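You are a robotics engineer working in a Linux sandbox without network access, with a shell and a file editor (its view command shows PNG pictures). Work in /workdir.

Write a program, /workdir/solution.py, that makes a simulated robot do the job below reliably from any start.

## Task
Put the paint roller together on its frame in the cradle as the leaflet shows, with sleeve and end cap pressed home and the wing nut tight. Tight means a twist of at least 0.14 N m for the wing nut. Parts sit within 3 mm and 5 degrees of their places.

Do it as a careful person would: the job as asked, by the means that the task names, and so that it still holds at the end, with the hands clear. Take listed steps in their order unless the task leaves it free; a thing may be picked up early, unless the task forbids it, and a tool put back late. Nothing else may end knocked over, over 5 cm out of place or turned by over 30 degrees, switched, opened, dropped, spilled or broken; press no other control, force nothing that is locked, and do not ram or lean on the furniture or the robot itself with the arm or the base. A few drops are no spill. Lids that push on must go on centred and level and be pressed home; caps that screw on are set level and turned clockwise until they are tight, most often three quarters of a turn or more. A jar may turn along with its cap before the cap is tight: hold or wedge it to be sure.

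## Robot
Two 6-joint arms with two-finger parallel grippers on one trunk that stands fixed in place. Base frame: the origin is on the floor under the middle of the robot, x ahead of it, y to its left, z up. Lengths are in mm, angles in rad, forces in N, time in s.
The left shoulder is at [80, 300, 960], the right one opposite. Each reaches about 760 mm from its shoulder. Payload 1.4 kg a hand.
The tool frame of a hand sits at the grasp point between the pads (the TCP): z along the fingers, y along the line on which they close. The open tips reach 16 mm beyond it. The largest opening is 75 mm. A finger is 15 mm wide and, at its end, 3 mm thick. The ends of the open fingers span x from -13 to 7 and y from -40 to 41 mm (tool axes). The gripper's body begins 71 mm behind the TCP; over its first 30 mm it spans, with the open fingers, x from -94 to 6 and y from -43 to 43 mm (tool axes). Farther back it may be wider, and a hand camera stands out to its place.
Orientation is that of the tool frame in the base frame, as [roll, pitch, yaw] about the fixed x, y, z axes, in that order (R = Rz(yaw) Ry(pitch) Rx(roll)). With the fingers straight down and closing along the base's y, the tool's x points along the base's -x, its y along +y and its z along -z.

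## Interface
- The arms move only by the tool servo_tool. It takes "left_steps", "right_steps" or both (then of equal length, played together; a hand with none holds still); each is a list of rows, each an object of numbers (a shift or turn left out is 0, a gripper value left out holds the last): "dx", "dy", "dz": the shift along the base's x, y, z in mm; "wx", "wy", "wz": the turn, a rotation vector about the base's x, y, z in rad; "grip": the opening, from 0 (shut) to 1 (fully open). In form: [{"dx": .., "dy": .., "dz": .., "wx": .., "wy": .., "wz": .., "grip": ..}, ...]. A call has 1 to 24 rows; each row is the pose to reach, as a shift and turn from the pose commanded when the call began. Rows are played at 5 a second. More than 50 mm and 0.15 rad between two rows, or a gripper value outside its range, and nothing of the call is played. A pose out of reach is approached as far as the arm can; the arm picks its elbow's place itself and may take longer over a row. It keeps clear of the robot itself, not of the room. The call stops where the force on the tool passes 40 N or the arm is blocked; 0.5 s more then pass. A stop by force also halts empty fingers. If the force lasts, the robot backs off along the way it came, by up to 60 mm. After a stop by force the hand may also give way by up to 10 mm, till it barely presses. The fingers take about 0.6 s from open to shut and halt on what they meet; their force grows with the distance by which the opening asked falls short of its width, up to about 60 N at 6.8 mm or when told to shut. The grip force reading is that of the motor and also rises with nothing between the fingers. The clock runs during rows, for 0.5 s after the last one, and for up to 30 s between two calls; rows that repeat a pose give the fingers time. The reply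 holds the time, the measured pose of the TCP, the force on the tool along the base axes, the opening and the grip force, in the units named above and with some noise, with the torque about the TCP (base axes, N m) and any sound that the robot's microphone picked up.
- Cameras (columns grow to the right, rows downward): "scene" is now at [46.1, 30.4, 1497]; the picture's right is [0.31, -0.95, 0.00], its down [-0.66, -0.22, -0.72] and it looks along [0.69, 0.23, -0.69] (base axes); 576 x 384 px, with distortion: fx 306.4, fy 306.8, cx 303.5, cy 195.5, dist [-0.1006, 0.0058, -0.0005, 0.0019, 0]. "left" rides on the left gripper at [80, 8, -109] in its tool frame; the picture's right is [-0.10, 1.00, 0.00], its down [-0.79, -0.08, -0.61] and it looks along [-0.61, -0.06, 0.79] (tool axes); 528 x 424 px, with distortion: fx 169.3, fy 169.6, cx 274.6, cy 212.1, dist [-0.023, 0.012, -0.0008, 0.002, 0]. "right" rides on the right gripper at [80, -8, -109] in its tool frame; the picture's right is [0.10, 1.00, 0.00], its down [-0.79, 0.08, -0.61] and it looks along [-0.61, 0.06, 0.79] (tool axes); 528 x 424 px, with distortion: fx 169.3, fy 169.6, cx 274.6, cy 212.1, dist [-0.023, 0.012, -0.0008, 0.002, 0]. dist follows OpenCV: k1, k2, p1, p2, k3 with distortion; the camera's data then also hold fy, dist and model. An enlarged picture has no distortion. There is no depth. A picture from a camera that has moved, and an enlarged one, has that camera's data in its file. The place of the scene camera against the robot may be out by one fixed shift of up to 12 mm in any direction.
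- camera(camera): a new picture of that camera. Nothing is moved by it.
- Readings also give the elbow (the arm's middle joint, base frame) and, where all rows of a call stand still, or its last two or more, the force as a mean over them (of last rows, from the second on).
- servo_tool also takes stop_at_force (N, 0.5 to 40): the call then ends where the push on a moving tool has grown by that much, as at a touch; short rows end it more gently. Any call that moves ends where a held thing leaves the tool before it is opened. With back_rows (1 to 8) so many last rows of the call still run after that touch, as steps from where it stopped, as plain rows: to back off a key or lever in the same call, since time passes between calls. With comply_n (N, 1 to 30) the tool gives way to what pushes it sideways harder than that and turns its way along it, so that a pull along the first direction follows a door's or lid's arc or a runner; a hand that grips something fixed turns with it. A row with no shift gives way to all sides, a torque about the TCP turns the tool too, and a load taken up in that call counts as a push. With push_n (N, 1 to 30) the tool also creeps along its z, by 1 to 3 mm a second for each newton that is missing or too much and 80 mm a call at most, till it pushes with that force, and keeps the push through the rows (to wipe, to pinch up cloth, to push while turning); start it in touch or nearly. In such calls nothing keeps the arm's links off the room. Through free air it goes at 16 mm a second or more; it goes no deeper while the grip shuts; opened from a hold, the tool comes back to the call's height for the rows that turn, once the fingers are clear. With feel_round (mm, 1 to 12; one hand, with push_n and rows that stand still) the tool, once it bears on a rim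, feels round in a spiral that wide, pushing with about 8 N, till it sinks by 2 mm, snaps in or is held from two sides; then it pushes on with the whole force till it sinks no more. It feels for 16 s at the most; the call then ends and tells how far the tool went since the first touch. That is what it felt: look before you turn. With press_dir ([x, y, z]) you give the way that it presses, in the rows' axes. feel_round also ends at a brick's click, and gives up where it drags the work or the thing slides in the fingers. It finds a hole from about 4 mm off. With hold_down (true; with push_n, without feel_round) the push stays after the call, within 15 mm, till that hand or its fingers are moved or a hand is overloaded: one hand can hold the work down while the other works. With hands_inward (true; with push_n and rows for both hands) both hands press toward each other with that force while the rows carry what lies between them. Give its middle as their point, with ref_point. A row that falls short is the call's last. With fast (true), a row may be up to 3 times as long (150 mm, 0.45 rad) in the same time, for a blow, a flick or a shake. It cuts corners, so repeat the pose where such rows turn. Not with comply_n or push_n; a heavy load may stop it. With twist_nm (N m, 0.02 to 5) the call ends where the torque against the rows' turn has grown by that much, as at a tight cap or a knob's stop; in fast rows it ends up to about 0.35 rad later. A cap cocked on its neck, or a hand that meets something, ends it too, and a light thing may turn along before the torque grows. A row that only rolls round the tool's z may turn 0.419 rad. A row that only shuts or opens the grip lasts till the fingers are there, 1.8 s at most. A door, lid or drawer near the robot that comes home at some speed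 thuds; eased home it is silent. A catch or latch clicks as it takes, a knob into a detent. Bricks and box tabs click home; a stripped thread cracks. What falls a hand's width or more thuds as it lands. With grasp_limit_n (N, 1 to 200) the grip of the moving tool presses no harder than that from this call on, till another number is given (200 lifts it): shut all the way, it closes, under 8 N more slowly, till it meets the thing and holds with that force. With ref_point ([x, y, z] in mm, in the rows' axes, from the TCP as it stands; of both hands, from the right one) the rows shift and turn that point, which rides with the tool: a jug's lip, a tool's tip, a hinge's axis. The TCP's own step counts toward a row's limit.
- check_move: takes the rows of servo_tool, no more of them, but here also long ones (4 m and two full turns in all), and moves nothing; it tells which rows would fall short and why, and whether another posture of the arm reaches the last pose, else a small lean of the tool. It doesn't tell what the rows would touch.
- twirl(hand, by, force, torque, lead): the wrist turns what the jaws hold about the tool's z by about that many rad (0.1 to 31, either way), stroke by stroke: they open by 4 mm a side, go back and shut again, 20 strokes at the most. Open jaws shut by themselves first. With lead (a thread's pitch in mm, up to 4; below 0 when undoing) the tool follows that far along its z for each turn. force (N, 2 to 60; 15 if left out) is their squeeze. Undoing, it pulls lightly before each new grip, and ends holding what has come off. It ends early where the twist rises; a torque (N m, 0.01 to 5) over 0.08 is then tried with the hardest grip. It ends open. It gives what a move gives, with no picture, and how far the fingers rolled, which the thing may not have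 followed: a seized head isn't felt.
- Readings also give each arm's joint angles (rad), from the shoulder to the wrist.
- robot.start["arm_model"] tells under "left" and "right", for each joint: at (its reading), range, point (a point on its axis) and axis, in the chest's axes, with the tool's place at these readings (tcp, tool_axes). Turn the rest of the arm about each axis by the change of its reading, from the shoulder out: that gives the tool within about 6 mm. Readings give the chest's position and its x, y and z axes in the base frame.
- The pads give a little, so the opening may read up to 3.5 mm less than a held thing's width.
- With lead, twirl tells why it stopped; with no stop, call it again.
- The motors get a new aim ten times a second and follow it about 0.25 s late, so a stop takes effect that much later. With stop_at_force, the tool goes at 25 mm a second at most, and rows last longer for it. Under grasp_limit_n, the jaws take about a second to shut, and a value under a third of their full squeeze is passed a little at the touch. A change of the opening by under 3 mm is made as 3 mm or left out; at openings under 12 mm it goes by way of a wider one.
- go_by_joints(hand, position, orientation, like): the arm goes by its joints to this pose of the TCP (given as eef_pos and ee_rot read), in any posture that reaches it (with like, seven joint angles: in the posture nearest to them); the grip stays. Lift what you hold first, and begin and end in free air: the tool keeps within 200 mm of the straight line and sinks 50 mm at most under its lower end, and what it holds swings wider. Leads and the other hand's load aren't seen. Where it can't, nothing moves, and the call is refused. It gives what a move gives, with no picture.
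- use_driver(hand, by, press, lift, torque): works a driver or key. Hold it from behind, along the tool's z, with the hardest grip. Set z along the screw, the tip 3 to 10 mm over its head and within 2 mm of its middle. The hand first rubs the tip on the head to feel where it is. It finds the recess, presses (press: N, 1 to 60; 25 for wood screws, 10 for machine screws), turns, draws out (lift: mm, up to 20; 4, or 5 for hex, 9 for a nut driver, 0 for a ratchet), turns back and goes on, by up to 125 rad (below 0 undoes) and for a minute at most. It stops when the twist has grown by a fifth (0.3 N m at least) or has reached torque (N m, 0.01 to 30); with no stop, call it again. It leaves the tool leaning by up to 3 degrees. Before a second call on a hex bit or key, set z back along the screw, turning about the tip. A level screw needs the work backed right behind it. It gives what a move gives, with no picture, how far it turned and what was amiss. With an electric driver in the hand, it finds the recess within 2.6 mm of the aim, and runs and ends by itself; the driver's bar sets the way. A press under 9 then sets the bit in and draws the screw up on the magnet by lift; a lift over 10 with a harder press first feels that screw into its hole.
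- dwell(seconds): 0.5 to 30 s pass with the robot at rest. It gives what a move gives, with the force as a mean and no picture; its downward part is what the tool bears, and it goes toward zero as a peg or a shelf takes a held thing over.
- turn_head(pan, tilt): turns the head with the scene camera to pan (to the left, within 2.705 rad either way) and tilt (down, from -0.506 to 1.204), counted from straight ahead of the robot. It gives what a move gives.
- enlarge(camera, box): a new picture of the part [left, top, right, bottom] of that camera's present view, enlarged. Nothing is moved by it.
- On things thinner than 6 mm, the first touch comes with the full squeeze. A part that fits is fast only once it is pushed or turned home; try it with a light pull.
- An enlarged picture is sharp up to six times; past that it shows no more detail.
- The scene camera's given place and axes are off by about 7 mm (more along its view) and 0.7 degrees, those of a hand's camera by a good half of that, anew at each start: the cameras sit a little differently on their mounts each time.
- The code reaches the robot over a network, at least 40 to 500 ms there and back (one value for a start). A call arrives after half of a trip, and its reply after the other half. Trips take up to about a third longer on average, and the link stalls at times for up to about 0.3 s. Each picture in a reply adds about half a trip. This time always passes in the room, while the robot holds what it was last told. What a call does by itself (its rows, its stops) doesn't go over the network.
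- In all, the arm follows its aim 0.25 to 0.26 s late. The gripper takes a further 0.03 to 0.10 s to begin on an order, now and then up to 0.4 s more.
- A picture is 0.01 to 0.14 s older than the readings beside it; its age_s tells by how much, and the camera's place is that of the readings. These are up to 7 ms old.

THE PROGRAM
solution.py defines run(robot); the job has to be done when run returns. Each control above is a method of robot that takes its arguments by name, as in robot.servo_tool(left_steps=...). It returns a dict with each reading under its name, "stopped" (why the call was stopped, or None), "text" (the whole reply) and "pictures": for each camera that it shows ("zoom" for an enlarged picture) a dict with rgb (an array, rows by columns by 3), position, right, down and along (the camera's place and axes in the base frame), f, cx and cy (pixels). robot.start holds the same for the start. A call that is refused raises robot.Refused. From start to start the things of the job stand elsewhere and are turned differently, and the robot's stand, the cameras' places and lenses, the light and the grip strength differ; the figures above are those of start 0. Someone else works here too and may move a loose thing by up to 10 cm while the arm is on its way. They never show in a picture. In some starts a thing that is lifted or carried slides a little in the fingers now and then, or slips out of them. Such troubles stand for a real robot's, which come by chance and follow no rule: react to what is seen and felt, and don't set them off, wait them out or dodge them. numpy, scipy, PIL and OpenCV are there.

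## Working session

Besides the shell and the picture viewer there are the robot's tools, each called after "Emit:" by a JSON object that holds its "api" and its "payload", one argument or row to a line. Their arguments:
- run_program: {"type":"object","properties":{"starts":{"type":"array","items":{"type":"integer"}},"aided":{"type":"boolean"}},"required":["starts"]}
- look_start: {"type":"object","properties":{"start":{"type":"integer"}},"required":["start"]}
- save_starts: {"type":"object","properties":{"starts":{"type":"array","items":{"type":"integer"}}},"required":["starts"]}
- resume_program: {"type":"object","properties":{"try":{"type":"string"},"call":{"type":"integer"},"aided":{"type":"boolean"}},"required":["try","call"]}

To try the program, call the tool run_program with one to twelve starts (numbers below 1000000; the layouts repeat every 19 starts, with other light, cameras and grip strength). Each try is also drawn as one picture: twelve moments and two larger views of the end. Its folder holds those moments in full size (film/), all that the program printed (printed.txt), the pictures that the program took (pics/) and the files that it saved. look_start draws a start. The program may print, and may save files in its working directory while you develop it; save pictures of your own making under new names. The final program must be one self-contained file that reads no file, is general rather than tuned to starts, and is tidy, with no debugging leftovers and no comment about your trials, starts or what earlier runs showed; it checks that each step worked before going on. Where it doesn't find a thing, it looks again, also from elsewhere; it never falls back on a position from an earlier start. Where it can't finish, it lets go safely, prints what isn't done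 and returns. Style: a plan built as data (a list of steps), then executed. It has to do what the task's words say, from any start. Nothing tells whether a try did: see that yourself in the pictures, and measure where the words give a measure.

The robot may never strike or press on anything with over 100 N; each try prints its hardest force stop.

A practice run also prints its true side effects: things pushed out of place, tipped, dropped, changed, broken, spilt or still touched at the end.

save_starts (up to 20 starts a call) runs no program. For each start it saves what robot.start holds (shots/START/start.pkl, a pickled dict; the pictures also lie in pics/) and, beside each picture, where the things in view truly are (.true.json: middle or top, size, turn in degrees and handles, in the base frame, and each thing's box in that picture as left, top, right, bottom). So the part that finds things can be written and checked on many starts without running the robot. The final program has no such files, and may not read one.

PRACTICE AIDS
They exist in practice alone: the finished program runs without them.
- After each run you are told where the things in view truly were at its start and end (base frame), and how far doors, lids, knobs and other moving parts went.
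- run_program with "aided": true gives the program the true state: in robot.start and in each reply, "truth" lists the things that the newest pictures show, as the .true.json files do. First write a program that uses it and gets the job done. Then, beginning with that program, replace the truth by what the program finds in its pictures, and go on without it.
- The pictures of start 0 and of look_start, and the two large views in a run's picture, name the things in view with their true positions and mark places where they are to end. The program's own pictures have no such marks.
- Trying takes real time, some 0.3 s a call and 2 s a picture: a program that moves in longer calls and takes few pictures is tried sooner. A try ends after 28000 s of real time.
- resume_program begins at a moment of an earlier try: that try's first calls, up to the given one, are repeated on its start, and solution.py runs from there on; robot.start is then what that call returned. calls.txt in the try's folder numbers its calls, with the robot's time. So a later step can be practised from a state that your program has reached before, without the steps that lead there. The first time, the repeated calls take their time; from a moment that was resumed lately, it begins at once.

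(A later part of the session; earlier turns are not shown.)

```bash
cd /workdir && cat src/p3* src/p4*
```

```text
# --------------------------------------------------------------------------------------- vision

class Picture:
    """A picture with its lens.  Camera axes: x to the right, y down, z along the view."""

    BLURS = (5, 2.5, 1.2)

    def __init__(self, camera, data):
        self.camera, self.rgb = camera, data["rgb"]
        self.size = np.array(self.rgb.shape[1::-1])
        self.reported = pose(data["position"], rot(rotvec(np.c_[data["right"], data["down"], data["along"]])))
        self.f = np.array([data["f"], data.get("fy", data["f"])])
        self.c = np.array([data["cx"], data["cy"]])
        self.dist = np.array(data.get("dist", np.zeros(5)), float)
        self.smooth = cv2.GaussianBlur(self.rgb.astype(np.float32), (0, 0), 0.8)
        self.faint = 1.5 + 1.5 * np.median(np.linalg.norm(np.diff(self.smooth[::4], axis=1), axis=2))

    def project(self, points):
        depth = np.maximum(points[..., 2], 0.3 * np.linalg.norm(points, axis=-1))
        x, y = points[..., 0] / depth, points[..., 1] / depth
        k1, k2, p1, p2, _ = self.dist
        r2 = np.minimum(x * x + y * y, 4.5)
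        gain = 1 + k1 * r2 + k2 * r2 * r2
        u = x * gain + 2 * p1 * x * y + p2 * (r2 + 2 * x * x)
        v = y * gain + 2 * p2 * x * y + p1 * (r2 + 2 * y * y)
        return np.stack([u, v], -1) * self.f + self.c

    def contains(self, pixels, margin=0):
        return np.all((pixels >= margin) & (pixels <= self.size - 1 - margin), axis=-1)

    def colours(self, pixels):
        pixels = pixels.astype(np.float32)
        return cv2.remap(self.smooth, pixels[..., 0], pixels[..., 1], cv2.INTER_LINEAR,
                         borderMode=cv2.BORDER_REPLICATE)

    def strength(self, contrast):
        """How surely a change of colour per pixel is an edge, from 0 to 1."""
        return contrast ** 2 / (contrast ** 2 + self.faint ** 2)

    def edge_maps(self):
        """For each blur and each of eight directions of the normal, how near an edge each pixel is."""
        down, right = np.gradient(self.smooth, axis=(0, 1))
        maps = {blur: [] for blur in self.BLURS}
        for a in np.arange(8) * np.pi / 8:
            c, s = float(np.cos(a)), float(np.sin(a))
            across, along = [np.linalg.norm(right * u + down * v, axis=2) for u, v in ((c, s), (-s, c))]
            sides = [cv2.warpAffine(across, np.array([[1, 0, k * c], [0, 1, k * s]]), tuple(self.size)) for k in (-1, 1)]
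            edges = self.strength(np.maximum(across - 2 * along, 0)) * (across >= np.maximum(*sides))
            clutter = cv2.blur(edges, (41, 41))
            for blur in self.BLURS:
                near = 2.5 * blur * cv2.GaussianBlur(edges, (0, 0), blur)
                maps[blur].append(np.minimum(near, 1) - 0.6 * np.minimum(2.5 * blur * clutter, 1))
        return {blur: np.array(layers) for blur, layers in maps.items()}


class Outline:
    """The outline that a solid at pose T (camera axes) shows in a picture, past other solids."""

    def __init__(self, picture, solid, T, others, most=250):
        self.picture, self.T = picture, T
        points, along, out = solid.outline(inv(T)[:3, 3])
        pixels = picture.project(apply(T, points))
        keep = np.flatnonzero(picture.contains(pixels, 4) & (apply(T, points)[:, 2] > 20))
        keep = keep[np.unique((pixels[keep] // 3) @ [1, 4096], return_index=True)[1]]
        keep = np.random.default_rng(0).permutation(keep)[:2 * most]
        keep = keep[~solid.hides(inv(T)[:3, 3], points[keep] + 0.1 * out[keep])]
        for other, place, margin in others:
            back = inv(place)
            keep = keep[~other.hides(back[:3, 3], apply(back @ T, points[keep]), margin)]
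        keep = keep[:most]
        self.points, self.pixels = points[keep], pixels[keep]
        self.normals = unit(self.flow(along[keep]))[:, ::-1] * [1, -1]
        self.normals[(self.normals * self.flow(out[keep])).sum(1) < 0] *= -1

    def __len__(self):
        return len(self.points)

    def flow(self, shift):
        """How the pixels move as the points move by a multiple of shift."""
        return (self.picture.project(apply(self.T, self.points + 1e-4 * shift)) - self.pixels) * 1e4

    def flows(self):
        """How the pixels move for each of the six nudges of the solid."""
        return np.stack([self.flow(a) for a in np.eye(3)] + [self.flow(np.cross(a, self.points)) for a in np.eye(3)], 2)

    def profiles(self, steps):
        """The colours across the outline, at these steps along the normals."""
        lines = self.pixels[:, None] + steps[:, None] * self.normals[:, None]
        tangent = (self.normals[:, ::-1] * [1, -1])[:, None]
        return sum(self.picture.colours(lines + k * tangent) for k in (-1.2, 0, 1.2)) / 3

    def edges(self, reach):
        """For each point, the distance to the likeliest edge within reach and that edge's strength."""
        steps = np.arange(-np.ceil(reach) - 2, np.ceil(reach) + 2.1, 0.5)
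        colours = self.profiles(steps)
        contrast = np.linalg.norm(colours[:, 2:] - colours[:, :-2], axis=2)
        a, b, c = contrast[:, :-2], contrast[:, 1:-1], contrast[:, 2:]
        steps = steps[2:-2]
        merit = np.where((b >= a) & (b > c), b / (b + 15), 0) * np.exp(-(steps / reach) ** 2)
        best = (np.arange(len(self)), merit.argmax(1))
        a, b, c = a[best], b[best], c[best]
        fine = np.clip(0.5 * (a - c) / np.minimum(a - 2 * b + c, -1e-6), -0.5, 0.5)
        return steps[best[1]] + 0.5 * fine, self.picture.strength(b) * (merit[best] > 0)

    def search(self, cov, wanted=3):
        """Nudges of this covariance that lay the outline on edges: the best few, each with a score."""
        rng, spread = np.random.default_rng(0), root(cov)
        flows = self.flows() @ spread
        motion = np.einsum("nij,nik->jk", flows, flows) / len(self)
        cells = np.sqrt(np.linalg.det(np.eye(6) + motion / self.picture.BLURS[0] ** 2))
        draws = 1.2 * rng.standard_normal((int(np.clip(150 * cells, 600, 30000)), 6))
        layer = np.round(np.arctan2(self.normals[:, 1], self.normals[:, 0]) / (np.pi / 8)).astype(int) % 8
        for blur in self.picture.BLURS + self.picture.BLURS[-1:]:
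            pixels = (draws @ flows.reshape(-1, 6).T).reshape(len(draws), -1, 2) + self.pixels
            u, v = np.clip(pixels + 0.5, 0, self.picture.size - 1).astype(int).T
            scores = self.picture.edge_maps[blur][layer[:, None], v, u].mean(0) - 0.004 * (draws ** 2).sum(1)
            order = np.argsort(-scores)[:min(300, len(draws) // 15)]
            best, scores = draws[order], scores[order]
            jitter = root(np.linalg.inv(np.eye(6) + motion / (0.5 * blur) ** 2))
            draws = np.vstack([best, np.repeat(best, 14, 0) + rng.standard_normal((14 * len(best), 6)) @ jitter.T])
        found = []
        while len(best) and len(found) < wanted:
            found.append((scores[0], spread @ best[0]))
            apart = np.einsum("ij,jk,ik->i", best - best[0], motion, best - best[0]) > 3 ** 2
            best, scores = best[apart], scores[apart]
        return found


class Fit:
    """A solid's pose refined on a picture's edges, from a first nudge off the expected pose T.

    Its support is the share of the outline that lies on edges.  What the picture tells about a
    nudge of the outline is the matrix `information` with the vector `pull`.
    """

    def __init__(self, picture, solid, T, cov, others, first):
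        self.nudge, self.support, self.merit = first, 0.0, -np.inf
        for reach in (5, 4, 3, 2.5, 2, 2):
            self.outline = outline = Outline(picture, solid, T @ nudge(self.nudge), others)
            if len(outline) < 15:
                return
            middle = outline.points.mean(0)
            blur = np.hypot(0.3, 0.06 * picture.f[0] / norm(apply(outline.T, middle)))
            gaps, strength = outline.edges(reach)
            weights = strength / (1 + (gaps / (blur * reach / 1.5)) ** 2) ** 2 / blur ** 2 * min(1, 50 / len(outline))
            # Two more unknowns take up errors of the solid's size and of where an edge seems to lie.
            size = (outline.flow(outline.points - middle) * outline.normals).sum(1)
            J = np.c_[np.einsum("ni,nij->nj", outline.normals, outline.flows()), 0.002 * size, np.full(len(gaps), 0.3)]
            H, g = J.T @ (J * weights[:, None]) + np.diag([0] * 6 + [1, 1]), J.T @ (weights * gaps)
            share = H[:6, 6:] @ np.linalg.inv(H[6:, 6:])
            self.information = H[:6, :6] - share @ H[6:, :6]
            self.pull = g[:6] - share @ g[6:]
            self.nudge = cov @ np.linalg.solve(np.eye(6) + self.information @ cov, self.pull + self.information @ self.nudge)
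        self.support = float(np.mean(strength * np.exp(-(gaps / (3 * blur)) ** 2)))
        self.surprise = self.nudge @ np.linalg.solve(cov + 1e-10 * np.eye(6), self.nudge)
        self.merit = self.support - 0.004 * self.surprise

    def colour(self):
        """The colour just inside the outline: yellow, or else dark or light against what is round it."""
        inside, outside = np.median(self.outline.profiles(np.array([-3.0, 6.0])), axis=0)
        if inside[0] > 1.8 * inside[2]:
            return "yellow"
        return "dark" if inside.sum() < 0.7 * outside.sum() else "light"


# ----------------------------------------------------------------------------------------- arms

class Trouble(Exception):
    """A step didn't go as it should."""


class Stopped(Trouble):
    """An arm met resistance and didn't follow its aim."""


def hinge(axis, angles, shift=(0, 0, 0)):
    """The poses of a shift followed by turns about the x, y or z axis (0, 1 or 2)."""
    T = np.tile(pose(shift), np.shape(angles) + (1, 1))
    i, j = (axis + 1) % 3, (axis + 2) % 3
    T[..., i, i] = T[..., j, j] = np.cos(angles)
    T[..., j, i], T[..., i, j] = np.sin(angles), -np.sin(angles)
    return T


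class Arm:
    """An arm's kinematics and its moves, which allow for the friction of the soft joints.

    The joint angles q are the shoulder's yaw, three pitches from upright, and the wrist's yaw and roll.
    """

    USED = [0, 1, 3, 4, 5, 6]
    AXES = [2, 1, 1, 1, 0, 2]
    FRICTION = np.array([6, 20, 16, 22, 11, 12]) * 1e-3     # the lead of the aim at which a joint slips
    STIFFNESS = np.array([80, 80, 80, 10, 10, 10]) * 1e3     # N mm per rad of lead
    SHUNNED = np.array([0, 0, 0.15, 0, 0, 0])                # a nearly straight elbow can't be jogged well
    OPENING = 75.0

    def __init__(self, robot, hand):
        self.robot, self.hand = robot, hand
        model = robot.start["arm_model"][hand]
        chest = pose(robot.start["chest position"], np.array(robot.start["chest axes"]).T)
        points = apply(chest, model["point"])[self.USED]
        axes = unit(np.array(model["axis"])[self.USED] @ chest[:3, :3].T)
        tool = chest @ pose(model["tcp"], rot(rotvec(np.array(model["tool_axes"]).T)))
        wrist = points[5] + axes[5] * ((points[4] - points[5]) @ axes[5])
        self.base = np.r_[points[0, :2], points[1, 2]]
        self.lengths = np.linalg.norm(np.diff([self.base, *points[1:4], wrist], axis=0), axis=1)
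        self.tail = -apply(inv(tool), wrist)
        q = self.solve(tool)
        self.sign = np.sign([link[:3, i] @ axis for link, i, axis in zip(self.links(q), self.AXES, axes)])
        self.zero = q - self.sign * np.array(model["at"])[self.USED]
        self.low, self.high = np.sort(self.zero + self.sign * np.array(model["range"])[self.USED].T, axis=0)
        self.low[2] = max(self.low[2], 0.2)
        self.kick = np.tile(1.3 * self.FRICTION, (2, 1))
        self.q, self.travel, self.heard = q, np.zeros(6), ""
        self.read(robot.start)
        self.aim, self.astray = self.q, True

    def links(self, q):
        """The poses of the six links and of the tool."""
        shifts = [self.base, X * self.lengths[0], *np.outer(self.lengths[1:], Z), 0 * Z]
        frames = [np.eye(4)]
        for i, (axis, shift) in enumerate(zip(self.AXES, shifts)):
            frames.append(frames[-1] @ hinge(axis, q[..., i], shift))
        return frames[1:] + [frames[-1] @ pose(self.tail)]

    def tool(self, q):
        return self.links(q)[-1]

    def solve(self, T):
        """The joint angles for tool poses; NaN where they are beyond the arm's length."""
        offside, upper, fore, short = self.lengths
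        wrist = T[..., :3, 3] - T[..., :3, :3] @ self.tail - self.base
        yaw = np.arctan2(wrist[..., 1], wrist[..., 0])
        M = hinge(2, -yaw) @ T
        pitch = np.arctan2(M[..., 0, 2], M[..., 2, 2]) % (2 * np.pi)
        out = np.hypot(wrist[..., 0], wrist[..., 1]) - offside - short * np.sin(pitch)
        up = wrist[..., 2] - short * np.cos(pitch)
        bend = (out ** 2 + up ** 2 - upper ** 2 - fore ** 2) / (2 * upper * fore)
        elbow = np.arccos(np.where(np.abs(bend) < 1, bend, np.nan))
        shoulder = np.arctan2(out, up) - np.arctan2(fore * np.sin(elbow), upper + fore * np.cos(elbow))
        return np.stack([yaw, shoulder, elbow, pitch - shoulder - elbow,
                         -np.arcsin(np.clip(M[..., 1, 2], -1, 1)), np.arctan2(M[..., 1, 0], M[..., 1, 1])], -1)

    def leeway(self, q):
        """How far the joints are from their nearest limit; negative out of reach."""
        return np.nan_to_num(np.minimum(q - self.low - self.SHUNNED, self.high - q).min(-1), nan=-1)

    def allows(self, q):
        """Whether the joints can take these angles, or very nearly."""
        return np.all((q > self.low - 0.03) & (q < self.high + 0.03), axis=-1)

    def jacobian(self, q, point):
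        """The shift of a point of the tool and the tool's turn for each joint, in base axes."""
        *links, tool = self.links(q)
        axes = np.array([link[:3, i] for link, i in zip(links, self.AXES)])
        levers = apply(tool, point) - np.array([link[:3, 3] for link in links])
        return np.vstack([np.cross(axes, levers).T, axes.T])

    def miss(self, q, goal, point):
        """The shift of a point of the tool, and the tool's turn, that lead from joint angles q to a pose."""
        T = self.tool(q)
        return np.r_[apply(goal, point) - apply(T, point), rotvec(goal[:3, :3] @ T[:3, :3].T)]

    def arrive(self, tool, q, spread):
        """Takes note of the joint angles that best agree with a pose of the tool and with angles of some spread."""
        noise = np.array([0.1] * 3 + [0.0004] * 3)
        J = self.jacobian(q, 0 * Z) / noise[:, None]
        q = q + np.linalg.solve(J.T @ J + np.eye(6) / spread ** 2, J.T @ (self.miss(q, tool, 0 * Z) / noise))
        self.q, self.travel = q, self.travel + np.maximum(np.abs(q - self.q) - 0.0005, 0)

    def read(self, reply):
        axes = Rotation.from_euler("xyz", reply[self.hand + "_ee_rot"]).as_matrix()
        self.readings = np.array(reply[self.hand + "_joint angles"])
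        self.arrive(pose(reply[self.hand + "_eef_pos"], axes), self.zero + self.sign * self.readings[self.USED], 0.0005)
        self.width, self.squeeze = reply[self.hand + "_width"], reply[self.hand + "_finger_force"]
        self.twist = reply[self.hand + "_ft_torque"][2]
        self.heard += str(reply.get("heard") or "")

    def synchronise(self):
        """Commands the present pose outright if the aim isn't known exactly, as after a stop.  For free air only."""
        if self.astray:
            T = self.tool(self.q)
            self.aim, self.astray = self.q, False
            self.read(self.robot.go_by_joints(hand=self.hand, position=T[:3, 3].tolist(), like=self.readings.tolist(),
                                              orientation=Rotation.from_matrix(T[:3, :3]).as_euler("xyz").tolist()))

    def stride(self, path):
        """The length of each step along a path of joint angles, in units of the longest row."""
        T = self.tool(path)
        turned = np.arccos(np.clip(((T[1:, :3, :3] * T[:-1, :3, :3]).sum((1, 2)) - 1) / 2, -1, 1))
        return np.maximum(np.linalg.norm(np.diff(T[:, :3, 3], axis=0), axis=1) / 50, turned / 0.15)

    def play(self, aims, width=None, **options):
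        """Sends aims for the joints as rows, with the fingers' opening."""
        aims = np.vstack([self.aim, np.clip(aims, self.low + 0.02, self.high - 0.02)])
        strides = self.stride(aims) / (3 if options.get("fast") else 1)
        aims = np.vstack([np.linspace(a, b, 2 + int(1.1 * n))[1:] for a, b, n in zip(aims, aims[1:], strides)])
        grip = {} if width is None else {"grip": float(np.clip(width / self.OPENING, 0, 1))}
        for first in range(0, len(aims), 24):
            start, rows = self.tool(self.aim), []
            for self.aim in aims[first:first + 24]:
                T = self.tool(self.aim)
                step = np.r_[T[:3, 3] - start[:3, 3], rotvec(T[:3, :3] @ start[:3, :3].T)]
                rows.append(dict(zip(("dx", "dy", "dz", "wx", "wy", "wz"), step.tolist()), **grip))
            reply = self.robot.servo_tool(**{self.hand + "_steps": rows}, **options)
            self.read(reply)
            amiss = [line for line in reply["text"].splitlines() if "out of reach" in line or "leant on" in line]
            if reply["stopped"] or amiss:
                self.aim, self.astray = self.q, True
                raise Stopped(reply["stopped"] or amiss[0])

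    def follow(self, path, pace=0.7, width=None, rest=1):
        """Moves along a path of joint angles, the aims leading by the friction.  Pace 1 is the fastest."""
        if not self.allows(np.array(path)).all():
            raise Trouble(f"a place is out of the {self.hand} arm's reach")
        path = np.vstack([self.q, path])
        path = np.vstack([path[:1]] + [np.linspace(a, b, 5)[1:] for a, b in zip(path, path[1:])])
        along = np.r_[0, np.cumsum(self.stride(path) + 1e-9)]
        rows = int(np.ceil(1.25 * along[-1] / pace)) + 1
        speeds = np.minimum(np.minimum(np.arange(rows) + 1, rows - np.arange(rows) - 0.5), 2.5)
        marks = np.r_[0, np.cumsum(speeds)] / speeds.sum() * along[-1]
        aims = np.stack([np.interp(marks, along, joint) for joint in path.T], 1)
        steps, lead = np.diff(aims, axis=0), np.zeros(6)
        for aim, step in zip(aims[1:], steps):
            lead = np.clip(lead + 3 * step, -0.75 * self.FRICTION, 0.75 * self.FRICTION)
            aim += lead
        self.play(np.vstack([aims[1:], aims[[-1] * rest]]), width)

    def fingers(self, width, rows=2, **options):
        self.play([self.q] * rows, width, **options)

    def grip(self, squeeze):
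        """Shuts the fingers till they hold with a force, or move no more."""
        for _ in range(5):
            before = self.width
            self.fingers(0, rows=6, grasp_limit_n=squeeze)
            if self.squeeze > 0.7 * squeeze or before - self.width < 1:
                break

    def push(self, force, point):
        """A short, firm push with a point of the tool, each joint led by its share of the force."""
        start = self.q
        lead = force @ self.jacobian(start, point)[:3] / self.STIFFNESS
        lead += np.clip(10 * lead, -0.7 * self.FRICTION, 0.7 * self.FRICTION)
        with contextlib.suppress(Stopped):
            self.play(start + np.outer([0.5, 1, 1, 1, 0.5, 0], lead), fast=True)

    def jog(self, step):
        """Moves the stuck joints by a few mrad with a short kick, and learns how hard a kick each needs."""
        start, way = self.q, (step > 0).astype(int)
        need = self.kick[way, range(6)]
        self.play([start + np.sign(step) * need + 1.5 * step, start + 0.5 * step, start + 0.5 * step])
        short = np.sign(step) * (step - (self.q - start))
        stuck = (step != 0) & (np.abs(self.q - start) < 0.0004)
        need = need + np.clip(0.7 * short, -0.15 * self.FRICTION, 0.2 * self.FRICTION) + 0.1 * self.FRICTION * stuck
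        self.kick[way, range(6)] = np.clip(need, 0.4 * self.FRICTION, 3.5 * self.FRICTION)

    def settle(self, goal, point, tolerance, tries):
        """Jogs a point of the tool and its turn toward a pose, within six tolerances.  Tells whether it had to."""
        coarseness = np.array([2, 1.5, 1.5, 1.25, 0.5, 0.75]) * 1e-3
        for tried in range(tries):
            miss, J = self.miss(self.q, goal, point) / tolerance, self.jacobian(self.q, point) / tolerance[:, None]
            weights, options = np.linalg.norm(J, axis=0), []
            for used in map(np.array, itertools.product((0, 1), repeat=6)):
                step = np.linalg.solve((J * used).T @ (J * used) + np.diag(0.25 * weights) ** 2, (J * used).T @ miss)
                step /= max(1, norm((J @ step * tolerance)[:3]) / 6, np.abs(step).max() / 0.04)
                scatter = weights * used * (coarseness + 0.25 * np.abs(step))
                options.append((norm(miss) ** 2 - norm(np.r_[miss - J @ step, scatter]) ** 2, tuple(step)))
            gain, step = max(options)
            if gain < (0.5 if tried else 1):
                return tried > 0
            self.jog(np.array(step))
        return True
```

```bash
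cd /workdir && cat src/p5* src/p6*
```

```text
# ---------------------------------------------------------------------------------------- world

class World:
    """What is known of the things, cameras and arms: poses in a tree, with one covariance of all errors.

    An arm stands a little off its place.  Its joints have lasting offsets, sag under their load,
    and have a play that changes whenever they move.  `tops` holds, for a part whose ends look alike
    but aren't, which way its top end points.
    """

    NAMES = [hand + what for hand in HANDS for what in (" base", " offset", " sag", " play", "", " camera")]
    NAMES += ["scene camera", *SOLIDS, "stack"]
    OFFSET = np.array([25, 25, 30, 50, 35, 40]) * 1e-3
    SAG = np.array([0, 5, 7, 15, 15, 0]) * 1e-3
    PLAY = np.array([3.5, 1, 1, 1.5, 2, 2.5]) * 1e-3
    WANDER = 0.002

    def __init__(self, robot):
        self.robot, self.arms = robot, {hand: Arm(robot, hand) for hand in HANDS}
        self.blocks = {name: slice(6 * i, 6 * i + 6) for i, name in enumerate(self.NAMES)}
        self.cov = np.zeros((6 * len(self.NAMES),) * 2)
        self.values, self.parents, self.mounts, self.grasps, self.tops, self.table = {}, {}, {}, {}, {}, None
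        self.doubts = []
        self.lenses = {camera: Picture(camera, data) for camera, data in robot.start["pictures"].items()}
        for hand, arm in self.arms.items():
            self.mounts[hand] = inv(arm.tool(arm.q)) @ self.lenses[hand].reported
            self.put(hand + " base", None, np.eye(4), [15] * 3 + [0.015] * 3, arm.base)
            self.put(hand, hand + " base", np.eye(4), [1.5] * 3 + [0.005] * 3)
            self.put(hand + " camera", hand, self.mounts[hand], [4] * 3 + [0.007] * 3)
            for what, spread in ((" offset", self.OFFSET), (" sag", self.SAG), (" play", self.PLAY)):
                self.values[hand + what] = np.zeros(6)
                self.loosen(hand + what, spread)
            # For all that, the fingertips are read to within some millimetres.
            J = self.between(None, hand)[1][:3]
            self.cov -= self.cov @ J.T @ np.linalg.solve(J @ self.cov @ J.T + 10 ** 2 * np.eye(3), J @ self.cov)

    def loosen(self, name, spread, axes=np.eye(4)):
        """Adds uncertainty, with the six spreads given along axes in the thing's own frame."""
        noise = adjoint(axes) * spread
        self.cov[self.blocks[name], self.blocks[name]] += noise @ noise.T

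    def forget(self, name):
        for child in self.children(name):
            self.forget(child)
        self.cov[self.blocks[name]] = self.cov[:, self.blocks[name]] = 0
        self.values.pop(name, None)
        self.parents.pop(name, None)

    def put(self, name, parent, T, spread, about=(0, 0, 0)):
        """Sets a thing at pose T in its parent's frame, with spreads along the parent's axes about a point."""
        self.forget(name)
        self.values[name], self.parents[name] = T, parent
        self.loosen(name, spread, pose(about, T[:3, :3].T))

    @contextlib.contextmanager
    def supposing(self):
        """Undoes whatever is put meanwhile."""
        before = self.cov.copy(), dict(self.values), dict(self.parents)
        try:
            yield
        finally:
            self.cov, self.values, self.parents = before

    def children(self, parent):
        return [name for name in PARTS if name in self.parents and self.parents[name] == parent]

    def error(self, hand, q):
        """The true joint angles less those read, and the levers on which the joints sag."""
        levers = self.arms[hand].jacobian(q, -100 * Z)[2] / 150
        return self.values[hand + " offset"] + self.values[hand + " play"] + self.values[hand + " sag"] * levers, levers

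    def chain(self, name):
        """A thing's pose in the base frame, and its twist there for each of the errors."""
        if name is None:
            return np.eye(4), np.zeros((6, len(self.cov)))
        T, J = self.chain(self.parents[name])
        if name in HANDS:
            arm = self.arms[name]
            error, levers = self.error(name, arm.q)
            tool = arm.tool(arm.q + error)
            screws = adjoint(T) @ arm.jacobian(arm.q + error, inv(tool)[:3, 3])
            J[:, self.blocks[name + " offset"]] = J[:, self.blocks[name + " play"]] = screws
            J[:, self.blocks[name + " sag"]] = screws * levers
            T = T @ tool
        T = T @ self.values[name]
        J[:, self.blocks[name]] = adjoint(T)
        return T, J

    def joints(self, hand, T):
        """The joint readings at which the tool is truly at poses T (near one another, for the sag)."""
        q = self.arms[hand].solve(inv(self.values[hand + " base"]) @ T @ inv(self.values[hand]))
        return q - self.error(hand, np.nan_to_num(q.reshape(-1, 6)[-1]))[0]

    def heard(self, sound):
        """Whether a sound was picked up since the last hush."""
        return any(sound in arm.heard for arm in self.arms.values())

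    def hush(self):
        for arm in self.arms.values():
            arm.heard = ""

    def place(self, name):
        return self.chain(name)[0]

    def between(self, viewer, name):
        """A thing's pose in another's frame, and its nudge for each of the errors."""
        (A, JA), (B, JB) = self.chain(viewer), self.chain(name)
        return inv(A) @ B, adjoint(inv(B)) @ (JB - JA)

    def age(self):
        """Lets the joints' errors change with how far the joints have moved."""
        for hand, arm in self.arms.items():
            keep, block = np.exp(-arm.travel / 0.005), self.blocks[hand + " play"]
            self.values[hand + " play"] *= keep
            self.cov[block] *= keep[:, None]
            self.cov[:, block] *= keep
            self.loosen(hand + " play", self.PLAY * np.sqrt(1 - keep ** 2))
            self.loosen(hand + " offset", self.WANDER * np.sqrt(np.full(6, arm.travel.max())))
            arm.travel = np.zeros(6)

    def learn(self, viewer, name, seen, information, pull):
        """The filter's update, iterated, for a thing seen at a pose in the viewer's frame."""
        before, change = dict(self.values), np.zeros(len(self.cov))
        for _ in range(3):
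            T, J = self.between(viewer, name)
            gain = self.cov @ J.T @ np.linalg.inv(np.eye(6) + information @ J @ self.cov @ J.T)
            change = gain @ (pull + information @ (J @ change - offset(seen, T)))
            for key, value in before.items():
                step = change[self.blocks[key]]
                self.values[key] = value @ nudge(step) if value.ndim == 2 else value + step
        self.cov -= gain @ information @ J @ self.cov
        self.cov = (self.cov + self.cov.T) / 2

    def turn_head(self, pan, tilt):
        self.robot.turn_head(pan=pan, tilt=tilt)
        picture = self.shoot("scene")
        self.put("scene camera", None, picture.reported, [10] * 3 + [0.012] * 3)
        return picture

    def shoot(self, camera, points=None, margin=12):
        """A new picture: the camera's whole view, or enlarged round some points."""
        if points is None:
            data = self.robot.camera(camera=camera)["pictures"][camera]
        else:
            lens = self.lenses[camera]
            pixels = lens.project(apply(inv(self.place(camera + " camera")), points))
            low, high = pixels.min(0) - margin, pixels.max(0) + margin
            half = np.clip(np.max((high - low) / lens.size), 1 / 6, 0.8) * lens.size / 2
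            middle = np.clip((low + high) / 2, half, lens.size - half)
            corners = np.r_[middle - half, middle + half].round().astype(int).tolist()
            data = self.robot.enlarge(camera=camera, box=corners)["pictures"]["zoom"]
        picture = Picture(camera, data)
        if camera in HANDS:
            arm = self.arms[camera]
            arm.arrive(picture.reported @ inv(self.mounts[camera]), arm.q, 0.001)
        self.age()
        return picture

    def seated(self):
        """The round parts that are at their places on the axle."""
        return [name for name in self.children("axle")
                if abs(self.values[name][2, 3] - PARTS[name].seat) < 2 and not PARTS[name].winged]

    def solid(self, name):
        if name == "stack":
            return assembly(*self.seated())
        return gripper(round(self.arms[name].width, 1)) if name in HANDS else SOLIDS[name]

    def limbs(self, hand, q):
        """The solids of an arm with their true poses at joint readings q, the fingers last."""
        arm = self.arms[hand]
        links = [self.values[hand + " base"] @ link for link in arm.links(q + self.error(hand, arm.q)[0])]
        links[-1] = links[-1] @ self.values[hand]
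        return [(solid, links[i]) for i, solid in LIMBS.items()] + [(self.solid(hand), links[-1])]

    def screens(self, camera, name=None):
        """The solids that may hide a thing from a camera, each with its pose there and a margin."""
        own = ["axle", *self.seated()] if name == "stack" else [name]
        found = [(SOLIDS[other], self.place(other), 0.7) for other in SOLIDS if other in self.values and other not in own]
        for hand, arm in self.arms.items():
            *limbs, (fingers, T) = self.limbs(hand, arm.q)
            found += [(BLIND, T, 0)] + [(*limb, 0) for limb in limbs if hand != camera]
            found += [(fingers, T, 0.5 if hand == camera else 2)] * (hand != name)
        back = inv(self.place(camera + " camera"))
        return [(solid, back @ T, margin) for solid, T, margin in found]

    def match(self, picture, name, guesses):
        """The best fit of a thing in a picture, from among guesses of its place as put() takes them."""
        others, trials = self.screens(picture.camera, name), []
        for guess in guesses:
            if guess:
                self.put(name, *guess)
            T, J = self.between(picture.camera + " camera", name)
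            cov, outline = J @ self.cov @ J.T, Outline(picture, self.solid(name), T, others, most=100)
            if len(outline) >= 15:
                trials += [(score, first, guess, T, cov) for score, first in outline.search(cov)]
        best = None
        for _, first, guess, T, cov in sorted(trials, key=lambda trial: -trial[0])[:3 + len(guesses) // 8]:
            fit = Fit(picture, self.solid(name), T, cov, others, first)
            fit.name, fit.guess = name, guess
            best = fit if best is None or fit.merit > best.merit else best
        return best

    def accept(self, fit):
        if fit.guess:
            self.put(fit.name, *fit.guess)
        self.learn(fit.outline.picture.camera + " camera", fit.name, fit.outline.T, fit.information, fit.pull)

    def see(self, picture, name, guesses=(None,), least=0.45):
        """Fits a thing in a picture and learns from it.  Tells whether it is there; None if it can't be in view."""
        with self.supposing():
            fit = self.match(picture, name, guesses)
        if fit is None or fit.merit == -np.inf:
            return None
        if fit.merit >= least:
            self.accept(fit)
        return bool(fit.merit >= least)

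    def look(self, camera, name, **options):
        """Takes an enlarged picture of a thing and fits it there."""
        return self.see(self.shoot(camera, apply(self.place(name), self.solid(name).corners)), name, **options)


# --------------------------------------------------------------------------------------- survey

ON_TABLE = [0.3, 0.003, 0.003]      # spreads of the height and the lean of a thing that rests on the table


def blobs(mask, weights=1):
    """The pixels of each patch of a mask, the stoutest first."""
    labels = cv2.connectedComponents(mask.astype(np.uint8))[1]
    depth = weights * cv2.distanceTransform(mask.astype(np.uint8), cv2.DIST_L2, 3)
    bulk = np.bincount(labels.ravel(), depth.ravel() ** 3) / np.bincount(labels.ravel()) ** 0.5
    return [np.argwhere(labels == i)[:, ::-1] for i in 1 + np.argsort(-bulk[1:])[:10]]


def opened(mask, size=5):
    """A mask without its thin streaks and with its cracks filled."""
    disc = cv2.getStructuringElement(cv2.MORPH_ELLIPSE, (size, size))
    return cv2.morphologyEx(cv2.morphologyEx(mask.astype(np.uint8), cv2.MORPH_OPEN, disc), cv2.MORPH_CLOSE, disc)


def cast(world, picture, pixels, height):
    """Where the rays through some pixels meet a level plane."""
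    K = np.array([[picture.f[0], 0, picture.c[0]], [0, picture.f[1], picture.c[1]], Z])
    flat = cv2.undistortPoints(np.array(pixels, float).reshape(-1, 1, 2), K, picture.dist)[:, 0]
    T = world.place(picture.camera + " camera")
    rays = np.c_[flat, np.ones(len(flat))] @ T[:3, :3].T
    return T[:3, 3] + rays * (height - T[2, 3]) / np.minimum(rays[:, 2:], -0.05)


def shadow(picture, T, pieces, margin=0):
    """The mask of the pixels that convex pieces at pose T (camera axes) cover."""
    mask = np.zeros(picture.size[::-1], np.uint8)
    for piece in pieces:
        points = apply(T, piece)
        if points[:, 2].max() > 0:
            hull = cv2.convexHull(picture.project(points).round().astype(np.int32))
            cv2.fillConvexPoly(mask, hull, 1)
    return cv2.dilate(mask, np.ones((2 * margin + 1,) * 2, np.uint8)) > 0


def find_cradle(world, picture):
    """Fits the cradle, which the frame's red handle gives away, and the axle."""
    red, green, blue = picture.smooth.transpose(2, 0, 1)
    middle = HANDLE.mean(0)
    for blob in blobs(red > 1.9 * np.maximum(green, blue) + 10)[:4]:
        points = cast(world, picture, blob, TABLE + middle[2])
        centre = points.mean(0)
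        along = np.linalg.eigh(np.cov(points[:, :2].T) + np.eye(2))[1][:, 1]
        places = [pose(centre, rot(Z * np.arctan2(-way * along[0], way * along[1]))) @ pose(-middle) for way in (1, -1)]
        guesses = [(None, T, [12, 12, 0, 0, 0, 0.08], middle) for T in places]
        zoom = world.shoot("scene", np.vstack([apply(T, SOLIDS["cradle"].corners) for T in places]))
        if world.see(zoom, "cradle", guesses):
            world.put("axle", "cradle", np.eye(4), [0.5, 0.5, 0.2, 0.008, 0.008, 0], Z * COLLAR)
            zoom = world.shoot("scene", apply(world.place("axle"), np.vstack([SOLIDS["cradle"].corners, Z * AXLE_TOP])))
            return world.see(zoom, "cradle") and world.see(zoom, "axle")
    return False


def tint(colours):
    logs = np.log(colours + 8)
    return logs - logs.mean(-1, keepdims=True)


def find_table(world, picture):
    """The table's extent, from the patch that is as blue as the top round the cradle."""
    ring = apply(world.place("cradle"), lathe((130, 0), (170, 0)) - Y * 80)
    pixels = picture.project(apply(inv(world.place("scene camera")), ring))
    top = np.percentile(tint(picture.colours(pixels[None])) @ (Z - X), 75)
    points = cast(world, picture, blobs(opened(tint(picture.smooth) @ (Z - X) > top - 0.12))[0], TABLE)
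    world.table = np.percentile(points[:, :2], [0.1, 99.9], axis=0)


def find_leaflet(world, picture):
    """Fits the leaflet's board, which stands somewhere behind the cradle."""
    xs = np.arange(world.place("cradle")[0, 3] + 60, world.table[1, 0] - 100, 50)
    ys = np.arange(world.table[0, 1] + 210, world.table[1, 1] - 190, 50)
    return world.see(picture, "leaflet", [(None, pose((x, y, TABLE)), [22, 22, 0, 0, 0.01, 0.12]) for x in xs for y in ys])


def oddities(world, picture, dismissed):
    """The patches of a picture that are on the table and aren't its top or anything known."""
    back = inv(world.place(picture.camera + " camera"))
    top = box(*(world.table + [[8], [-8]]).T, [TABLE])
    free = shadow(picture, back, [np.linspace(top[:2], top[2:], 9).reshape(-1, 3)])
    for solid, T, _ in world.screens(picture.camera):
        free &= ~shadow(picture, T, solid.pieces, 2 if solid in SOLIDS.values() else 10)
    if not free.any():
        return []
    plain = np.where(free[..., None], picture.rgb, np.median(picture.rgb[free], axis=0)).astype(np.uint8)
    ground = cv2.medianBlur(plain, 61).astype(np.float32)
    lighter = np.log((picture.smooth.sum(2) + 24) / (ground.sum(2) + 24))
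    tinted = np.linalg.norm(tint(picture.smooth) - tint(ground), axis=2)
    odd = tinted + 0.4 * np.maximum(lighter, -lighter - 0.3) > 0.13
    chipped = (tinted > 0.24) & (tinted < 0.6) & (lighter > 0)      # where the top's paint is off
    for points in dismissed:
        free &= ~shadow(picture, back, [points], 2)
    return blobs(opened(odd & free), 1 - 0.7 * chipped)


def resting(name, where, spread):
    """Guesses of how a part rests on the table, with its middle on the ray that where(height) follows."""
    part, guesses = PARTS[name], []
    for T, period in part.rests():
        middle = apply(T, Z * part.height / 2)
        spot = where(TABLE + middle[2]) - middle
        for yaw in np.arange(0, period, np.pi / 8) if period else [0]:
            guesses.append((None, pose(spot, rot(Z * yaw)) @ T, [spread, spread, *ON_TABLE, 0.15 * (period > 0)],
                            Z * part.height / 2))
    return guesses


def identify(world, picture, blob, names):
    """Takes a close look at a patch, and keeps the one of these parts that fits it best."""
    def where(height):
        return cast(world, picture, blob.mean(0), height)[0]

    points = cast(world, picture, blob, TABLE)
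    size = norm(np.ptp(points, axis=0))
    zoom = world.shoot(picture.camera, where(TABLE + 15) + box(*[(-45, 45)] * 2, [0]))
    fits = []
    for name in names:
        if size < 3.5 * norm(np.ptp(SOLIDS[name].corners, axis=0)):
            fit = world.match(zoom, name, resting(name, where, 4 + 0.06 * size))
            world.forget(name)
            if fit is not None and fit.merit > 0.6 - 0.12 * PARTS[name].winged and fit.colour() in PARTS[name].colours:
                fits.append(fit)
    fits = [fit for fit in fits if zoom.contains(zoom.project(apply(fit.outline.T, SOLIDS[fit.name].corners))).all()]
    if fits:
        world.accept(max(fits, key=lambda fit: fit.merit))
    return bool(fits)


def find_parts(world, picture, names, patience=10):
    """Searches a picture of the table for those of these parts whose place isn't known."""
    dismissed = []
    while len(dismissed) < patience and (missing := [name for name in names if name not in world.values]):
        patches = oddities(world, picture, dismissed)
        if not patches:
            break
        if not identify(world, picture, patches[0], missing):
            dismissed.append(cast(world, picture, patches[0], TABLE))
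```

```bash
cd /workdir && cat src/p7*
```

```text
# ------------------------------------------------------------------------------------- planning

HOVER = 60.0                                    # the straight way down to a grasp and up from it
SPAN = PARTS[NUT].holds[0].opening              # of the fingers while they swing round the wing nut
TIP = np.array([6.3, 0, 16])                    # between the fingertips' corners, lowest when the tool leans
TRUNK = Solid(box((-150, 130), (-380, 380), (0, 900)), spacing=500)


def other(hand):
    return HANDS[1 - HANDS.index(hand)]


def lifted(T, heights):
    """Pose T raised by each of some heights."""
    return np.array([pose(Z * height) @ T for height in heights])


def clearance(world, hand, qs, width=None, ignore=()):
    """For each row of joint readings, how far the arm and what it holds are from everything else.

    The fingertips may come 5 mm nearer to the table, and the roughly known limbs keep a margin.  The table's
    left and far edges count as walls, and its right edge as the start of higher furniture with tall things at the back.
    """
    (front, right), (back, left) = world.table
    *limbs, (fingers, tool) = world.limbs(hand, np.array(qs))
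    body = [(fingers if width is None else gripper(width), tool, 8, 0), (*limbs[-1], 15, 3)]
    body += [(SOLIDS[name], tool @ world.values[name], 12, 0) for name in world.children(hand) if name not in ignore]
    body += [(*limb, 30, 9) for limb in limbs[:-1]]
    clouds = [solid.dots(spacing) @ T[:, :3, :3].transpose(0, 2, 1) + T[:, None, :3, 3] for solid, T, spacing, _ in body]
    margins = np.repeat([margin for *_, margin in body], [cloud.shape[1] for cloud in clouds])
    points = np.concatenate(clouds, axis=1)
    x, y, z = np.moveaxis(points, -1, 0)
    gaps = np.min([z - TABLE + 5 * (np.arange(z.shape[1]) < clouds[0].shape[1]), left - y, back - x,
                   np.maximum(np.maximum(y - right, front - 30 - x), z - TABLE - 180),
                   np.maximum(y - right, front + 280 - x)], axis=0)
    things = [(SOLIDS[name], world.place(name)) for name in SOLIDS
              if name in world.values and name not in ignore and world.parents[name] != hand]
    things += [] if other(hand) in ignore else world.limbs(other(hand), world.arms[other(hand)].q)
    for solid, T in things + [(TRUNK, np.eye(4))]:
        corners = apply(T, solid.corners)
        (x0, y0, z0), (x1, y1, z1) = corners.min(0) - 60, corners.max(0) + 60
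        near = (x > x0) & (x < x1) & (y > y0) & (y < y1) & (z > z0) & (z < z1)
        gaps[near] = np.minimum(gaps[near], solid.gap(apply(inv(T), points[near])))
    return np.minimum((gaps - margins).min(1), 48)


def route(world, hand, goal, width=None):
    """Joint readings that lead clear of everything to a goal, by way of a point above if need be."""
    arm, rng = world.arms[hand], np.random.default_rng(0)
    width = max(arm.width, width or 0)
    ends = np.array([arm.q, goal])
    slack = clearance(world, hand, ends, round(width, 1)) - 2

    def clear(path):
        path = np.vstack([np.linspace(a, b, 3 + int(3 * n)) for a, b, n in zip(path, path[1:], arm.stride(path))])
        way = np.r_[0, np.cumsum(arm.stride(path))]
        need = np.minimum(np.minimum(slack[0] + 8 * way, slack[1] + 8 * (way[-1] - way)), 25)
        return all((clearance(world, hand, path[i::4], round(width, 1)) >= need[i::4]).all() for i in range(min(4, len(path))))

    if slack[1] < -3:
        raise Trouble(f"there is no room for the {hand} arm")
    if clear(ends):
        return ends[1:]
    vias = ends[0] + rng.uniform(0, 1, (1500, 2, 1)) * (ends[1] - ends[0]) + rng.normal(0, 0.3, (1500, 2, 6))
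    vias[:1000, 1] = vias[:1000, 0]
    vias = vias[arm.leeway(vias).min(1) > 0.05]
    paths = [np.vstack([ends[0], via, ends[1]]) for via in vias]
    paths.sort(key=lambda path: arm.stride(path).sum() + 3 * np.abs(np.diff(path, axis=0)).sum())
    for path in paths[:400]:
        if clearance(world, hand, path[1:3], round(width, 1)).min() > 25 and clear(path):
            return path[1:]
    raise Trouble(f"there is no clear way for the {hand} arm")


@dataclass(frozen=True)
class Grasp:
    """A way to hold a part: the hand, the hold, and the fingers' tilt about the line on which they close."""

    hand: str
    hold: Hold
    tilt: float

    def tool(self):
        """The tool's pose in the part's frame."""
        hold = self.hold
        pads = pose(hold.point, rot(X * hold.roll) @ lean(0, self.tilt))
        return pads @ pose((0.45 * hold.depth - 2.85, 0, hold.depth - 16))

    @property
    def before(self):
        """The tool's pose in the part's frame, before the fingers come in along its axis."""
        return pose(Z * self.hold.entry) @ self.tool


@functools.cache
def grasps_at(name, hand, hold):
    """The grasps at a hold, but for those in which the closing fingers would meet the part elsewhere."""
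    options, fingers = [Grasp(hand, hold, tilt) for tilt in hold.tilts], gripper(hold.width).dots(4)
    return [grasp for grasp in options if not hold.plain or SOLIDS[name].gap(apply(grasp.tool, fingers)).min() > -1]


def end_for_end(name, T):
    """Poses of a part with its ends exchanged."""
    return T @ pose(Z * PARTS[name].height) @ FLIP


def alike(world, name, T):
    """The poses in which a part is the same as at pose T, for all that is known."""
    spun = T @ hinge(2, np.arange(0, 360, 180 if PARTS[name].winged else 10) * DEG)
    return np.concatenate([spun, end_for_end(name, spun)]) if PARTS[name].reversible and name not in world.tops else spun


def reaches(world, name, T=None):
    """For each grasp that gets at a part, where it is or at pose T: its merit, and the part's pose to take it at."""
    if T is None:
        T = world.place(name)
        T = end_for_end(name, T) if T[:3, 2] @ world.tops.get(name, T[:3, 2]) < 0 else T
    found, places = {}, alike(world, name, T)
    for (hand, arm), (rank, hold) in itertools.product(world.arms.items(), enumerate(PARTS[name].holds)):
        options = grasps_at(name, hand, hold)
        tools = places[:, None] @ np.array([grasp.tool for grasp in options])
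        outside = places[:, None] @ np.array([grasp.before for grasp in options])
        qs = np.array([world.joints(hand, tools)]
                      + [world.joints(hand, pose(Z * height) @ outside) for height in HOVER * np.array([0.1, 0.3, 0.65, 1])])
        leeway = np.minimum(arm.leeway(qs).min(0), arm.leeway(world.joints(hand, pose(Z * HOVER) @ tools)))
        floor = np.vstack([PALM.corners, gripper(hold.opening).corners + Z * -3])
        leeway[(tools[..., 2, :3] @ floor.T).min(-1) + tools[..., 2, 3] < TABLE + 2] = -1
        i, j = np.nonzero(leeway > 0.04)
        for first in range(0, len(i), 200):
            a, b = i[first:first + 200], j[first:first + 200]
            gaps = np.full(len(a), np.inf)
            for q in qs:
                if len(a):
                    gaps = np.minimum(gaps, clearance(world, hand, q[a, b], hold.opening, (name, other(hand))))
                    a, b, gaps = a[gaps > 3], b[gaps > 3], gaps[gaps > 3]
            merits = np.minimum(leeway[a, b], 0.2) + np.minimum(gaps, 14) / 40 - 0.03 * np.abs(qs[0, a, b, 4:]).sum(1)
            merits -= 0.3 * np.abs(tools[a, b, 2, 1]) * (not hold.side) + 0.2 * (not hold.plain) + 0.02 * rank
            for place, k, merit in zip(places[a], b, merits):
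                if merit > found.get(options[k], (-np.inf,))[0]:
                    found[options[k]] = merit, place
    return found


def ease(world, name):
    """The merit of the best grasp on a part where it is."""
    return max([merit for merit, _ in reaches(world, name).values()], default=-1)


def in_the_way(world, name):
    """The neighbour without which a hand could get at a part."""
    for neighbour in world.children(None):
        if neighbour != name and norm(world.between(name, neighbour)[0][:3, 3]) < 250:
            with world.supposing():
                world.forget(neighbour)
                if ease(world, name) > 0:
                    return neighbour
    world.forget(name)
    raise Trouble(f"no hand can get at the {name}")


def mounting(world, name, grasp, onto="axle"):
    """How a grasp puts a part on the axle or in the sleeve: the merit, the heading, and the lowest height it gets to."""
    if not grasp.hold.plain or not 20 * DEG < grasp.tilt < 120 * DEG:
        return -np.inf, None, None
    part, arm = PARTS[name], world.arms[grasp.hand]
    top = SOLIDS[onto].corners[:, 2].max()
    seat = part.seat if onto == "axle" else top - 6
    headings = np.arange(-180, 180, 5) * DEG
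    heights = np.r_[seat + np.array([0, 3, 7, 12, 18, 26, 36]), top, top + 30]
    qs = world.joints(grasp.hand, world.place(onto) @ hinge(2, headings)[:, None] @ lifted(grasp.tool, heights))
    leeway = arm.leeway(qs).min(1)
    merits = np.minimum(leeway, 0.2) - 0.1 * np.abs(qs[:, -1, 4:]).sum(1)
    best = -np.inf, None, None
    for i in sorted(np.flatnonzero(leeway > 0.05), key=lambda i: -merits[i])[:9:2]:
        gaps = clearance(world, grasp.hand, qs[i], part.width + 14, (name, *HANDS))
        free = np.minimum.accumulate(gaps[::-1])[::-1] > 2.5
        if free[:7].any():
            low = heights[np.argmax(free)]
            merit = merits[i] - 0.004 * (low - seat) - 0.03 * part.holds.index(grasp.hold)
            best = (merit, headings[i], low) if merit > best[0] else best
    return best


def poking(world, point, width, ignore):
    """The hand and the tool's pose that set the fingertips' lower corners on a point as steeply as may be."""
    options = list(itertools.product(np.arange(-90, 91, 5) * DEG, np.arange(20, 81, 2.5) * DEG))
    tools = np.array([pose(point, lean(*option)) @ pose(-TIP) for option in options])
    found = []
    for hand, arm in world.arms.items():
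        qs = world.joints(hand, tools)
        leeway = np.minimum(arm.leeway(qs), arm.leeway(world.joints(hand, pose(Z * 45) @ tools)))
        costs = np.array(options)[:, 1] + np.abs(qs[:, 4:]).sum(1) - 2 * np.minimum(leeway, 0.2)
        for i in sorted(np.flatnonzero(leeway > 0.06), key=lambda i: costs[i])[:20]:
            if clearance(world, hand, qs[[i]], width, (*ignore, *HANDS))[0] > 4:
                found.append((costs[i], hand, tools[i]))
    if not found:
        raise Trouble("no hand can get at the top of the axle")
    return min(found, key=lambda option: option[0])[1:]


def spanner(world, heading, tilt):
    """The tool's pose with the fingers on either side of the wing nut."""
    return world.place("axle") @ pose(Z * (world.values[NUT][2, 3] + 14), lean(heading, tilt)) @ pose(-4 * Z)


def swivel(world):
    """The hand and the tilt with which the fingers can swing widest round the wing nut, and the headings' range."""
    headings, found = np.arange(-130, 131, 5) * DEG, []
    for hand, tilt in itertools.product(HANDS, np.array([60, 70, 80, 90]) * DEG):
        qs = world.joints(hand, np.array([spanner(world, heading, tilt) for heading in headings]))
        free = np.flatnonzero(world.arms[hand].leeway(qs) > 0.1)
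        if len(free):
            free = free[clearance(world, hand, qs[free], SPAN, ("axle", *PARTS, *HANDS)) > 15]
        for span in np.split(headings[free], np.flatnonzero(np.diff(free) > 1) + 1):
            if len(span) > 20:
                spare = max(np.ptp(span) - 130 * DEG, 0) / 2
                found.append((np.ptp(span) - 2 * spare - 0.2 * tilt, hand, tilt, span[0] + spare, span[-1] - spare))
    if not found:
        raise Trouble(f"no hand has room to turn the {NUT}")
    return max(found)[1:]


def free_spots(world, name):
    """A few open places on the table before the cradle."""
    (front, right), (_, left) = world.table
    axle = world.place("axle")[:3, 3]
    spots = box(np.arange(front + 70, axle[0] - 80, 30), np.arange(right + 150, left - 150, 30), [TABLE + 10])
    gaps = np.min([SOLIDS[thing].gap(apply(inv(world.place(thing)), spots))
                   for thing in SOLIDS if thing in world.values and thing != name], axis=0)
    merits, found = np.minimum(gaps, 120) - 0.1 * np.abs(spots[:, 1]) - 0.3 * np.abs(spots[:, 0] - 460), []
    while len(found) < 4 and merits.max() > -100:
        found.append(spots[np.argmax(merits)] - 10 * Z)
        merits[np.linalg.norm(spots - found[-1], axis=1) < 110] = -np.inf
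    return found


def stagings(world, name):
    """Open places to set a part down, upright or lying, the best first: for each, what reaches() gives."""
    part = PARTS[name]
    (upright, half), (lying, period) = part.rests()[:2]
    rests = [(upright, yaw) for yaw in np.arange(0, half + 0.01, 30 * DEG)]
    rests += [(lying, yaw) for yaw in np.arange(0, 2 * np.pi if name in world.tops else period, 30 * DEG)]
    for spot, (rest, yaw) in itertools.product(free_spots(world, name), rests):
        puts, rolls = reaches(world, name, pose(spot, rot(Z * yaw)) @ rest), rest is lying and not part.winged
        yield {grasp: (merit - 0.15 * rolls, place) for grasp, (merit, place) in puts.items()
               if not grasp.hold.side or place[2, 2] > 0.9}


def choose(world, name, fitness=None, aside=False):
    """The best grasp on a part for a use, which is mounting it unless a fitness of grasps is given.

    Gives the grasp, the part's pose to take it at, and a pose to set it down at if it goes aside or needs a new hold.
    """
    takes = reaches(world, name)
    fitness = functools.cache(fitness or (lambda grasp: mounting(world, name, grasp)[0]))
    plans = [] if aside else [(merit + fitness(grasp), grasp, None) for grasp, (merit, _) in takes.items()]
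    enough = min(0.45, max([merit for merit, _ in takes.values()], default=-np.inf) + 0.1)
    places = stagings(world, name)
    while max([plan[0] for plan in plans], default=-np.inf) < enough and (puts := next(places, None)) is not None:
        if puts.keys() & takes.keys():
            onward = max(merit + fitness(grasp) for grasp, (merit, _) in puts.items())
        for grasp in puts.keys() & takes.keys():
            merit = min(puts[grasp][0], takes[grasp][0]) + 0.15
            plans.append((min(merit, onward) - 0.05 if onward > -np.inf else merit - 1, grasp, puts[grasp][1]))
    merit, grasp, stage = max(plans, key=lambda plan: plan[0], default=(-np.inf, None, None))
    if merit == -np.inf:
        raise Trouble(f"no hand can get at the {name}")
    return grasp, takes[grasp][1], stage


def vantages(world, hand, point, across=None):
    """Joint readings from which a hand's camera has a free view of a point: across a direction, else from above."""
    arm, eye = world.arms[hand], world.values[hand + " camera"][:3, 3]
    options = list(itertools.product(np.arange(-120, 121, 15) * DEG, np.arange(15, 76, 15) * DEG, (230, 300, 380)))
    sights = np.array([lean(heading, np.pi / 2 - dip)[:, 2] for heading, dip, _ in options])
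    axes = np.array([lean(heading, 78 * DEG - dip) for heading, dip, _ in options])
    eyes = point - sights * np.array(options)[:, 2:]
    qs = world.joints(hand, np.array([pose(p - R @ eye, R) for p, R in zip(eyes, axes)]))
    _, dips, distances = np.array(options).T
    merits = dips if across is None else -0.3 * dips - 1.5 * (sights @ across) ** 2
    merits = merits - distances / 600 - 0.1 * np.abs(qs[:, 4:]).sum(1)
    order = [i for i in np.argsort(-merits) if arm.leeway(qs[i]) > 0.08]
    screens = [(solid, inv(T)) for solid, T in world.limbs(other(hand), world.arms[other(hand)].q)[:-1]]
    screens += [(SOLIDS[name], inv(world.place(name))) for name in ("cradle", "leaflet") if name in world.values]
    return [qs[i] for i, gap in zip(order, clearance(world, hand, qs[order])) if gap > 38
            and not any(solid.hides(apply(T, eyes[i]), apply(T, [point]), 8 * (solid in LIMBS.values()))[0]
                        for solid, T in screens)]
```

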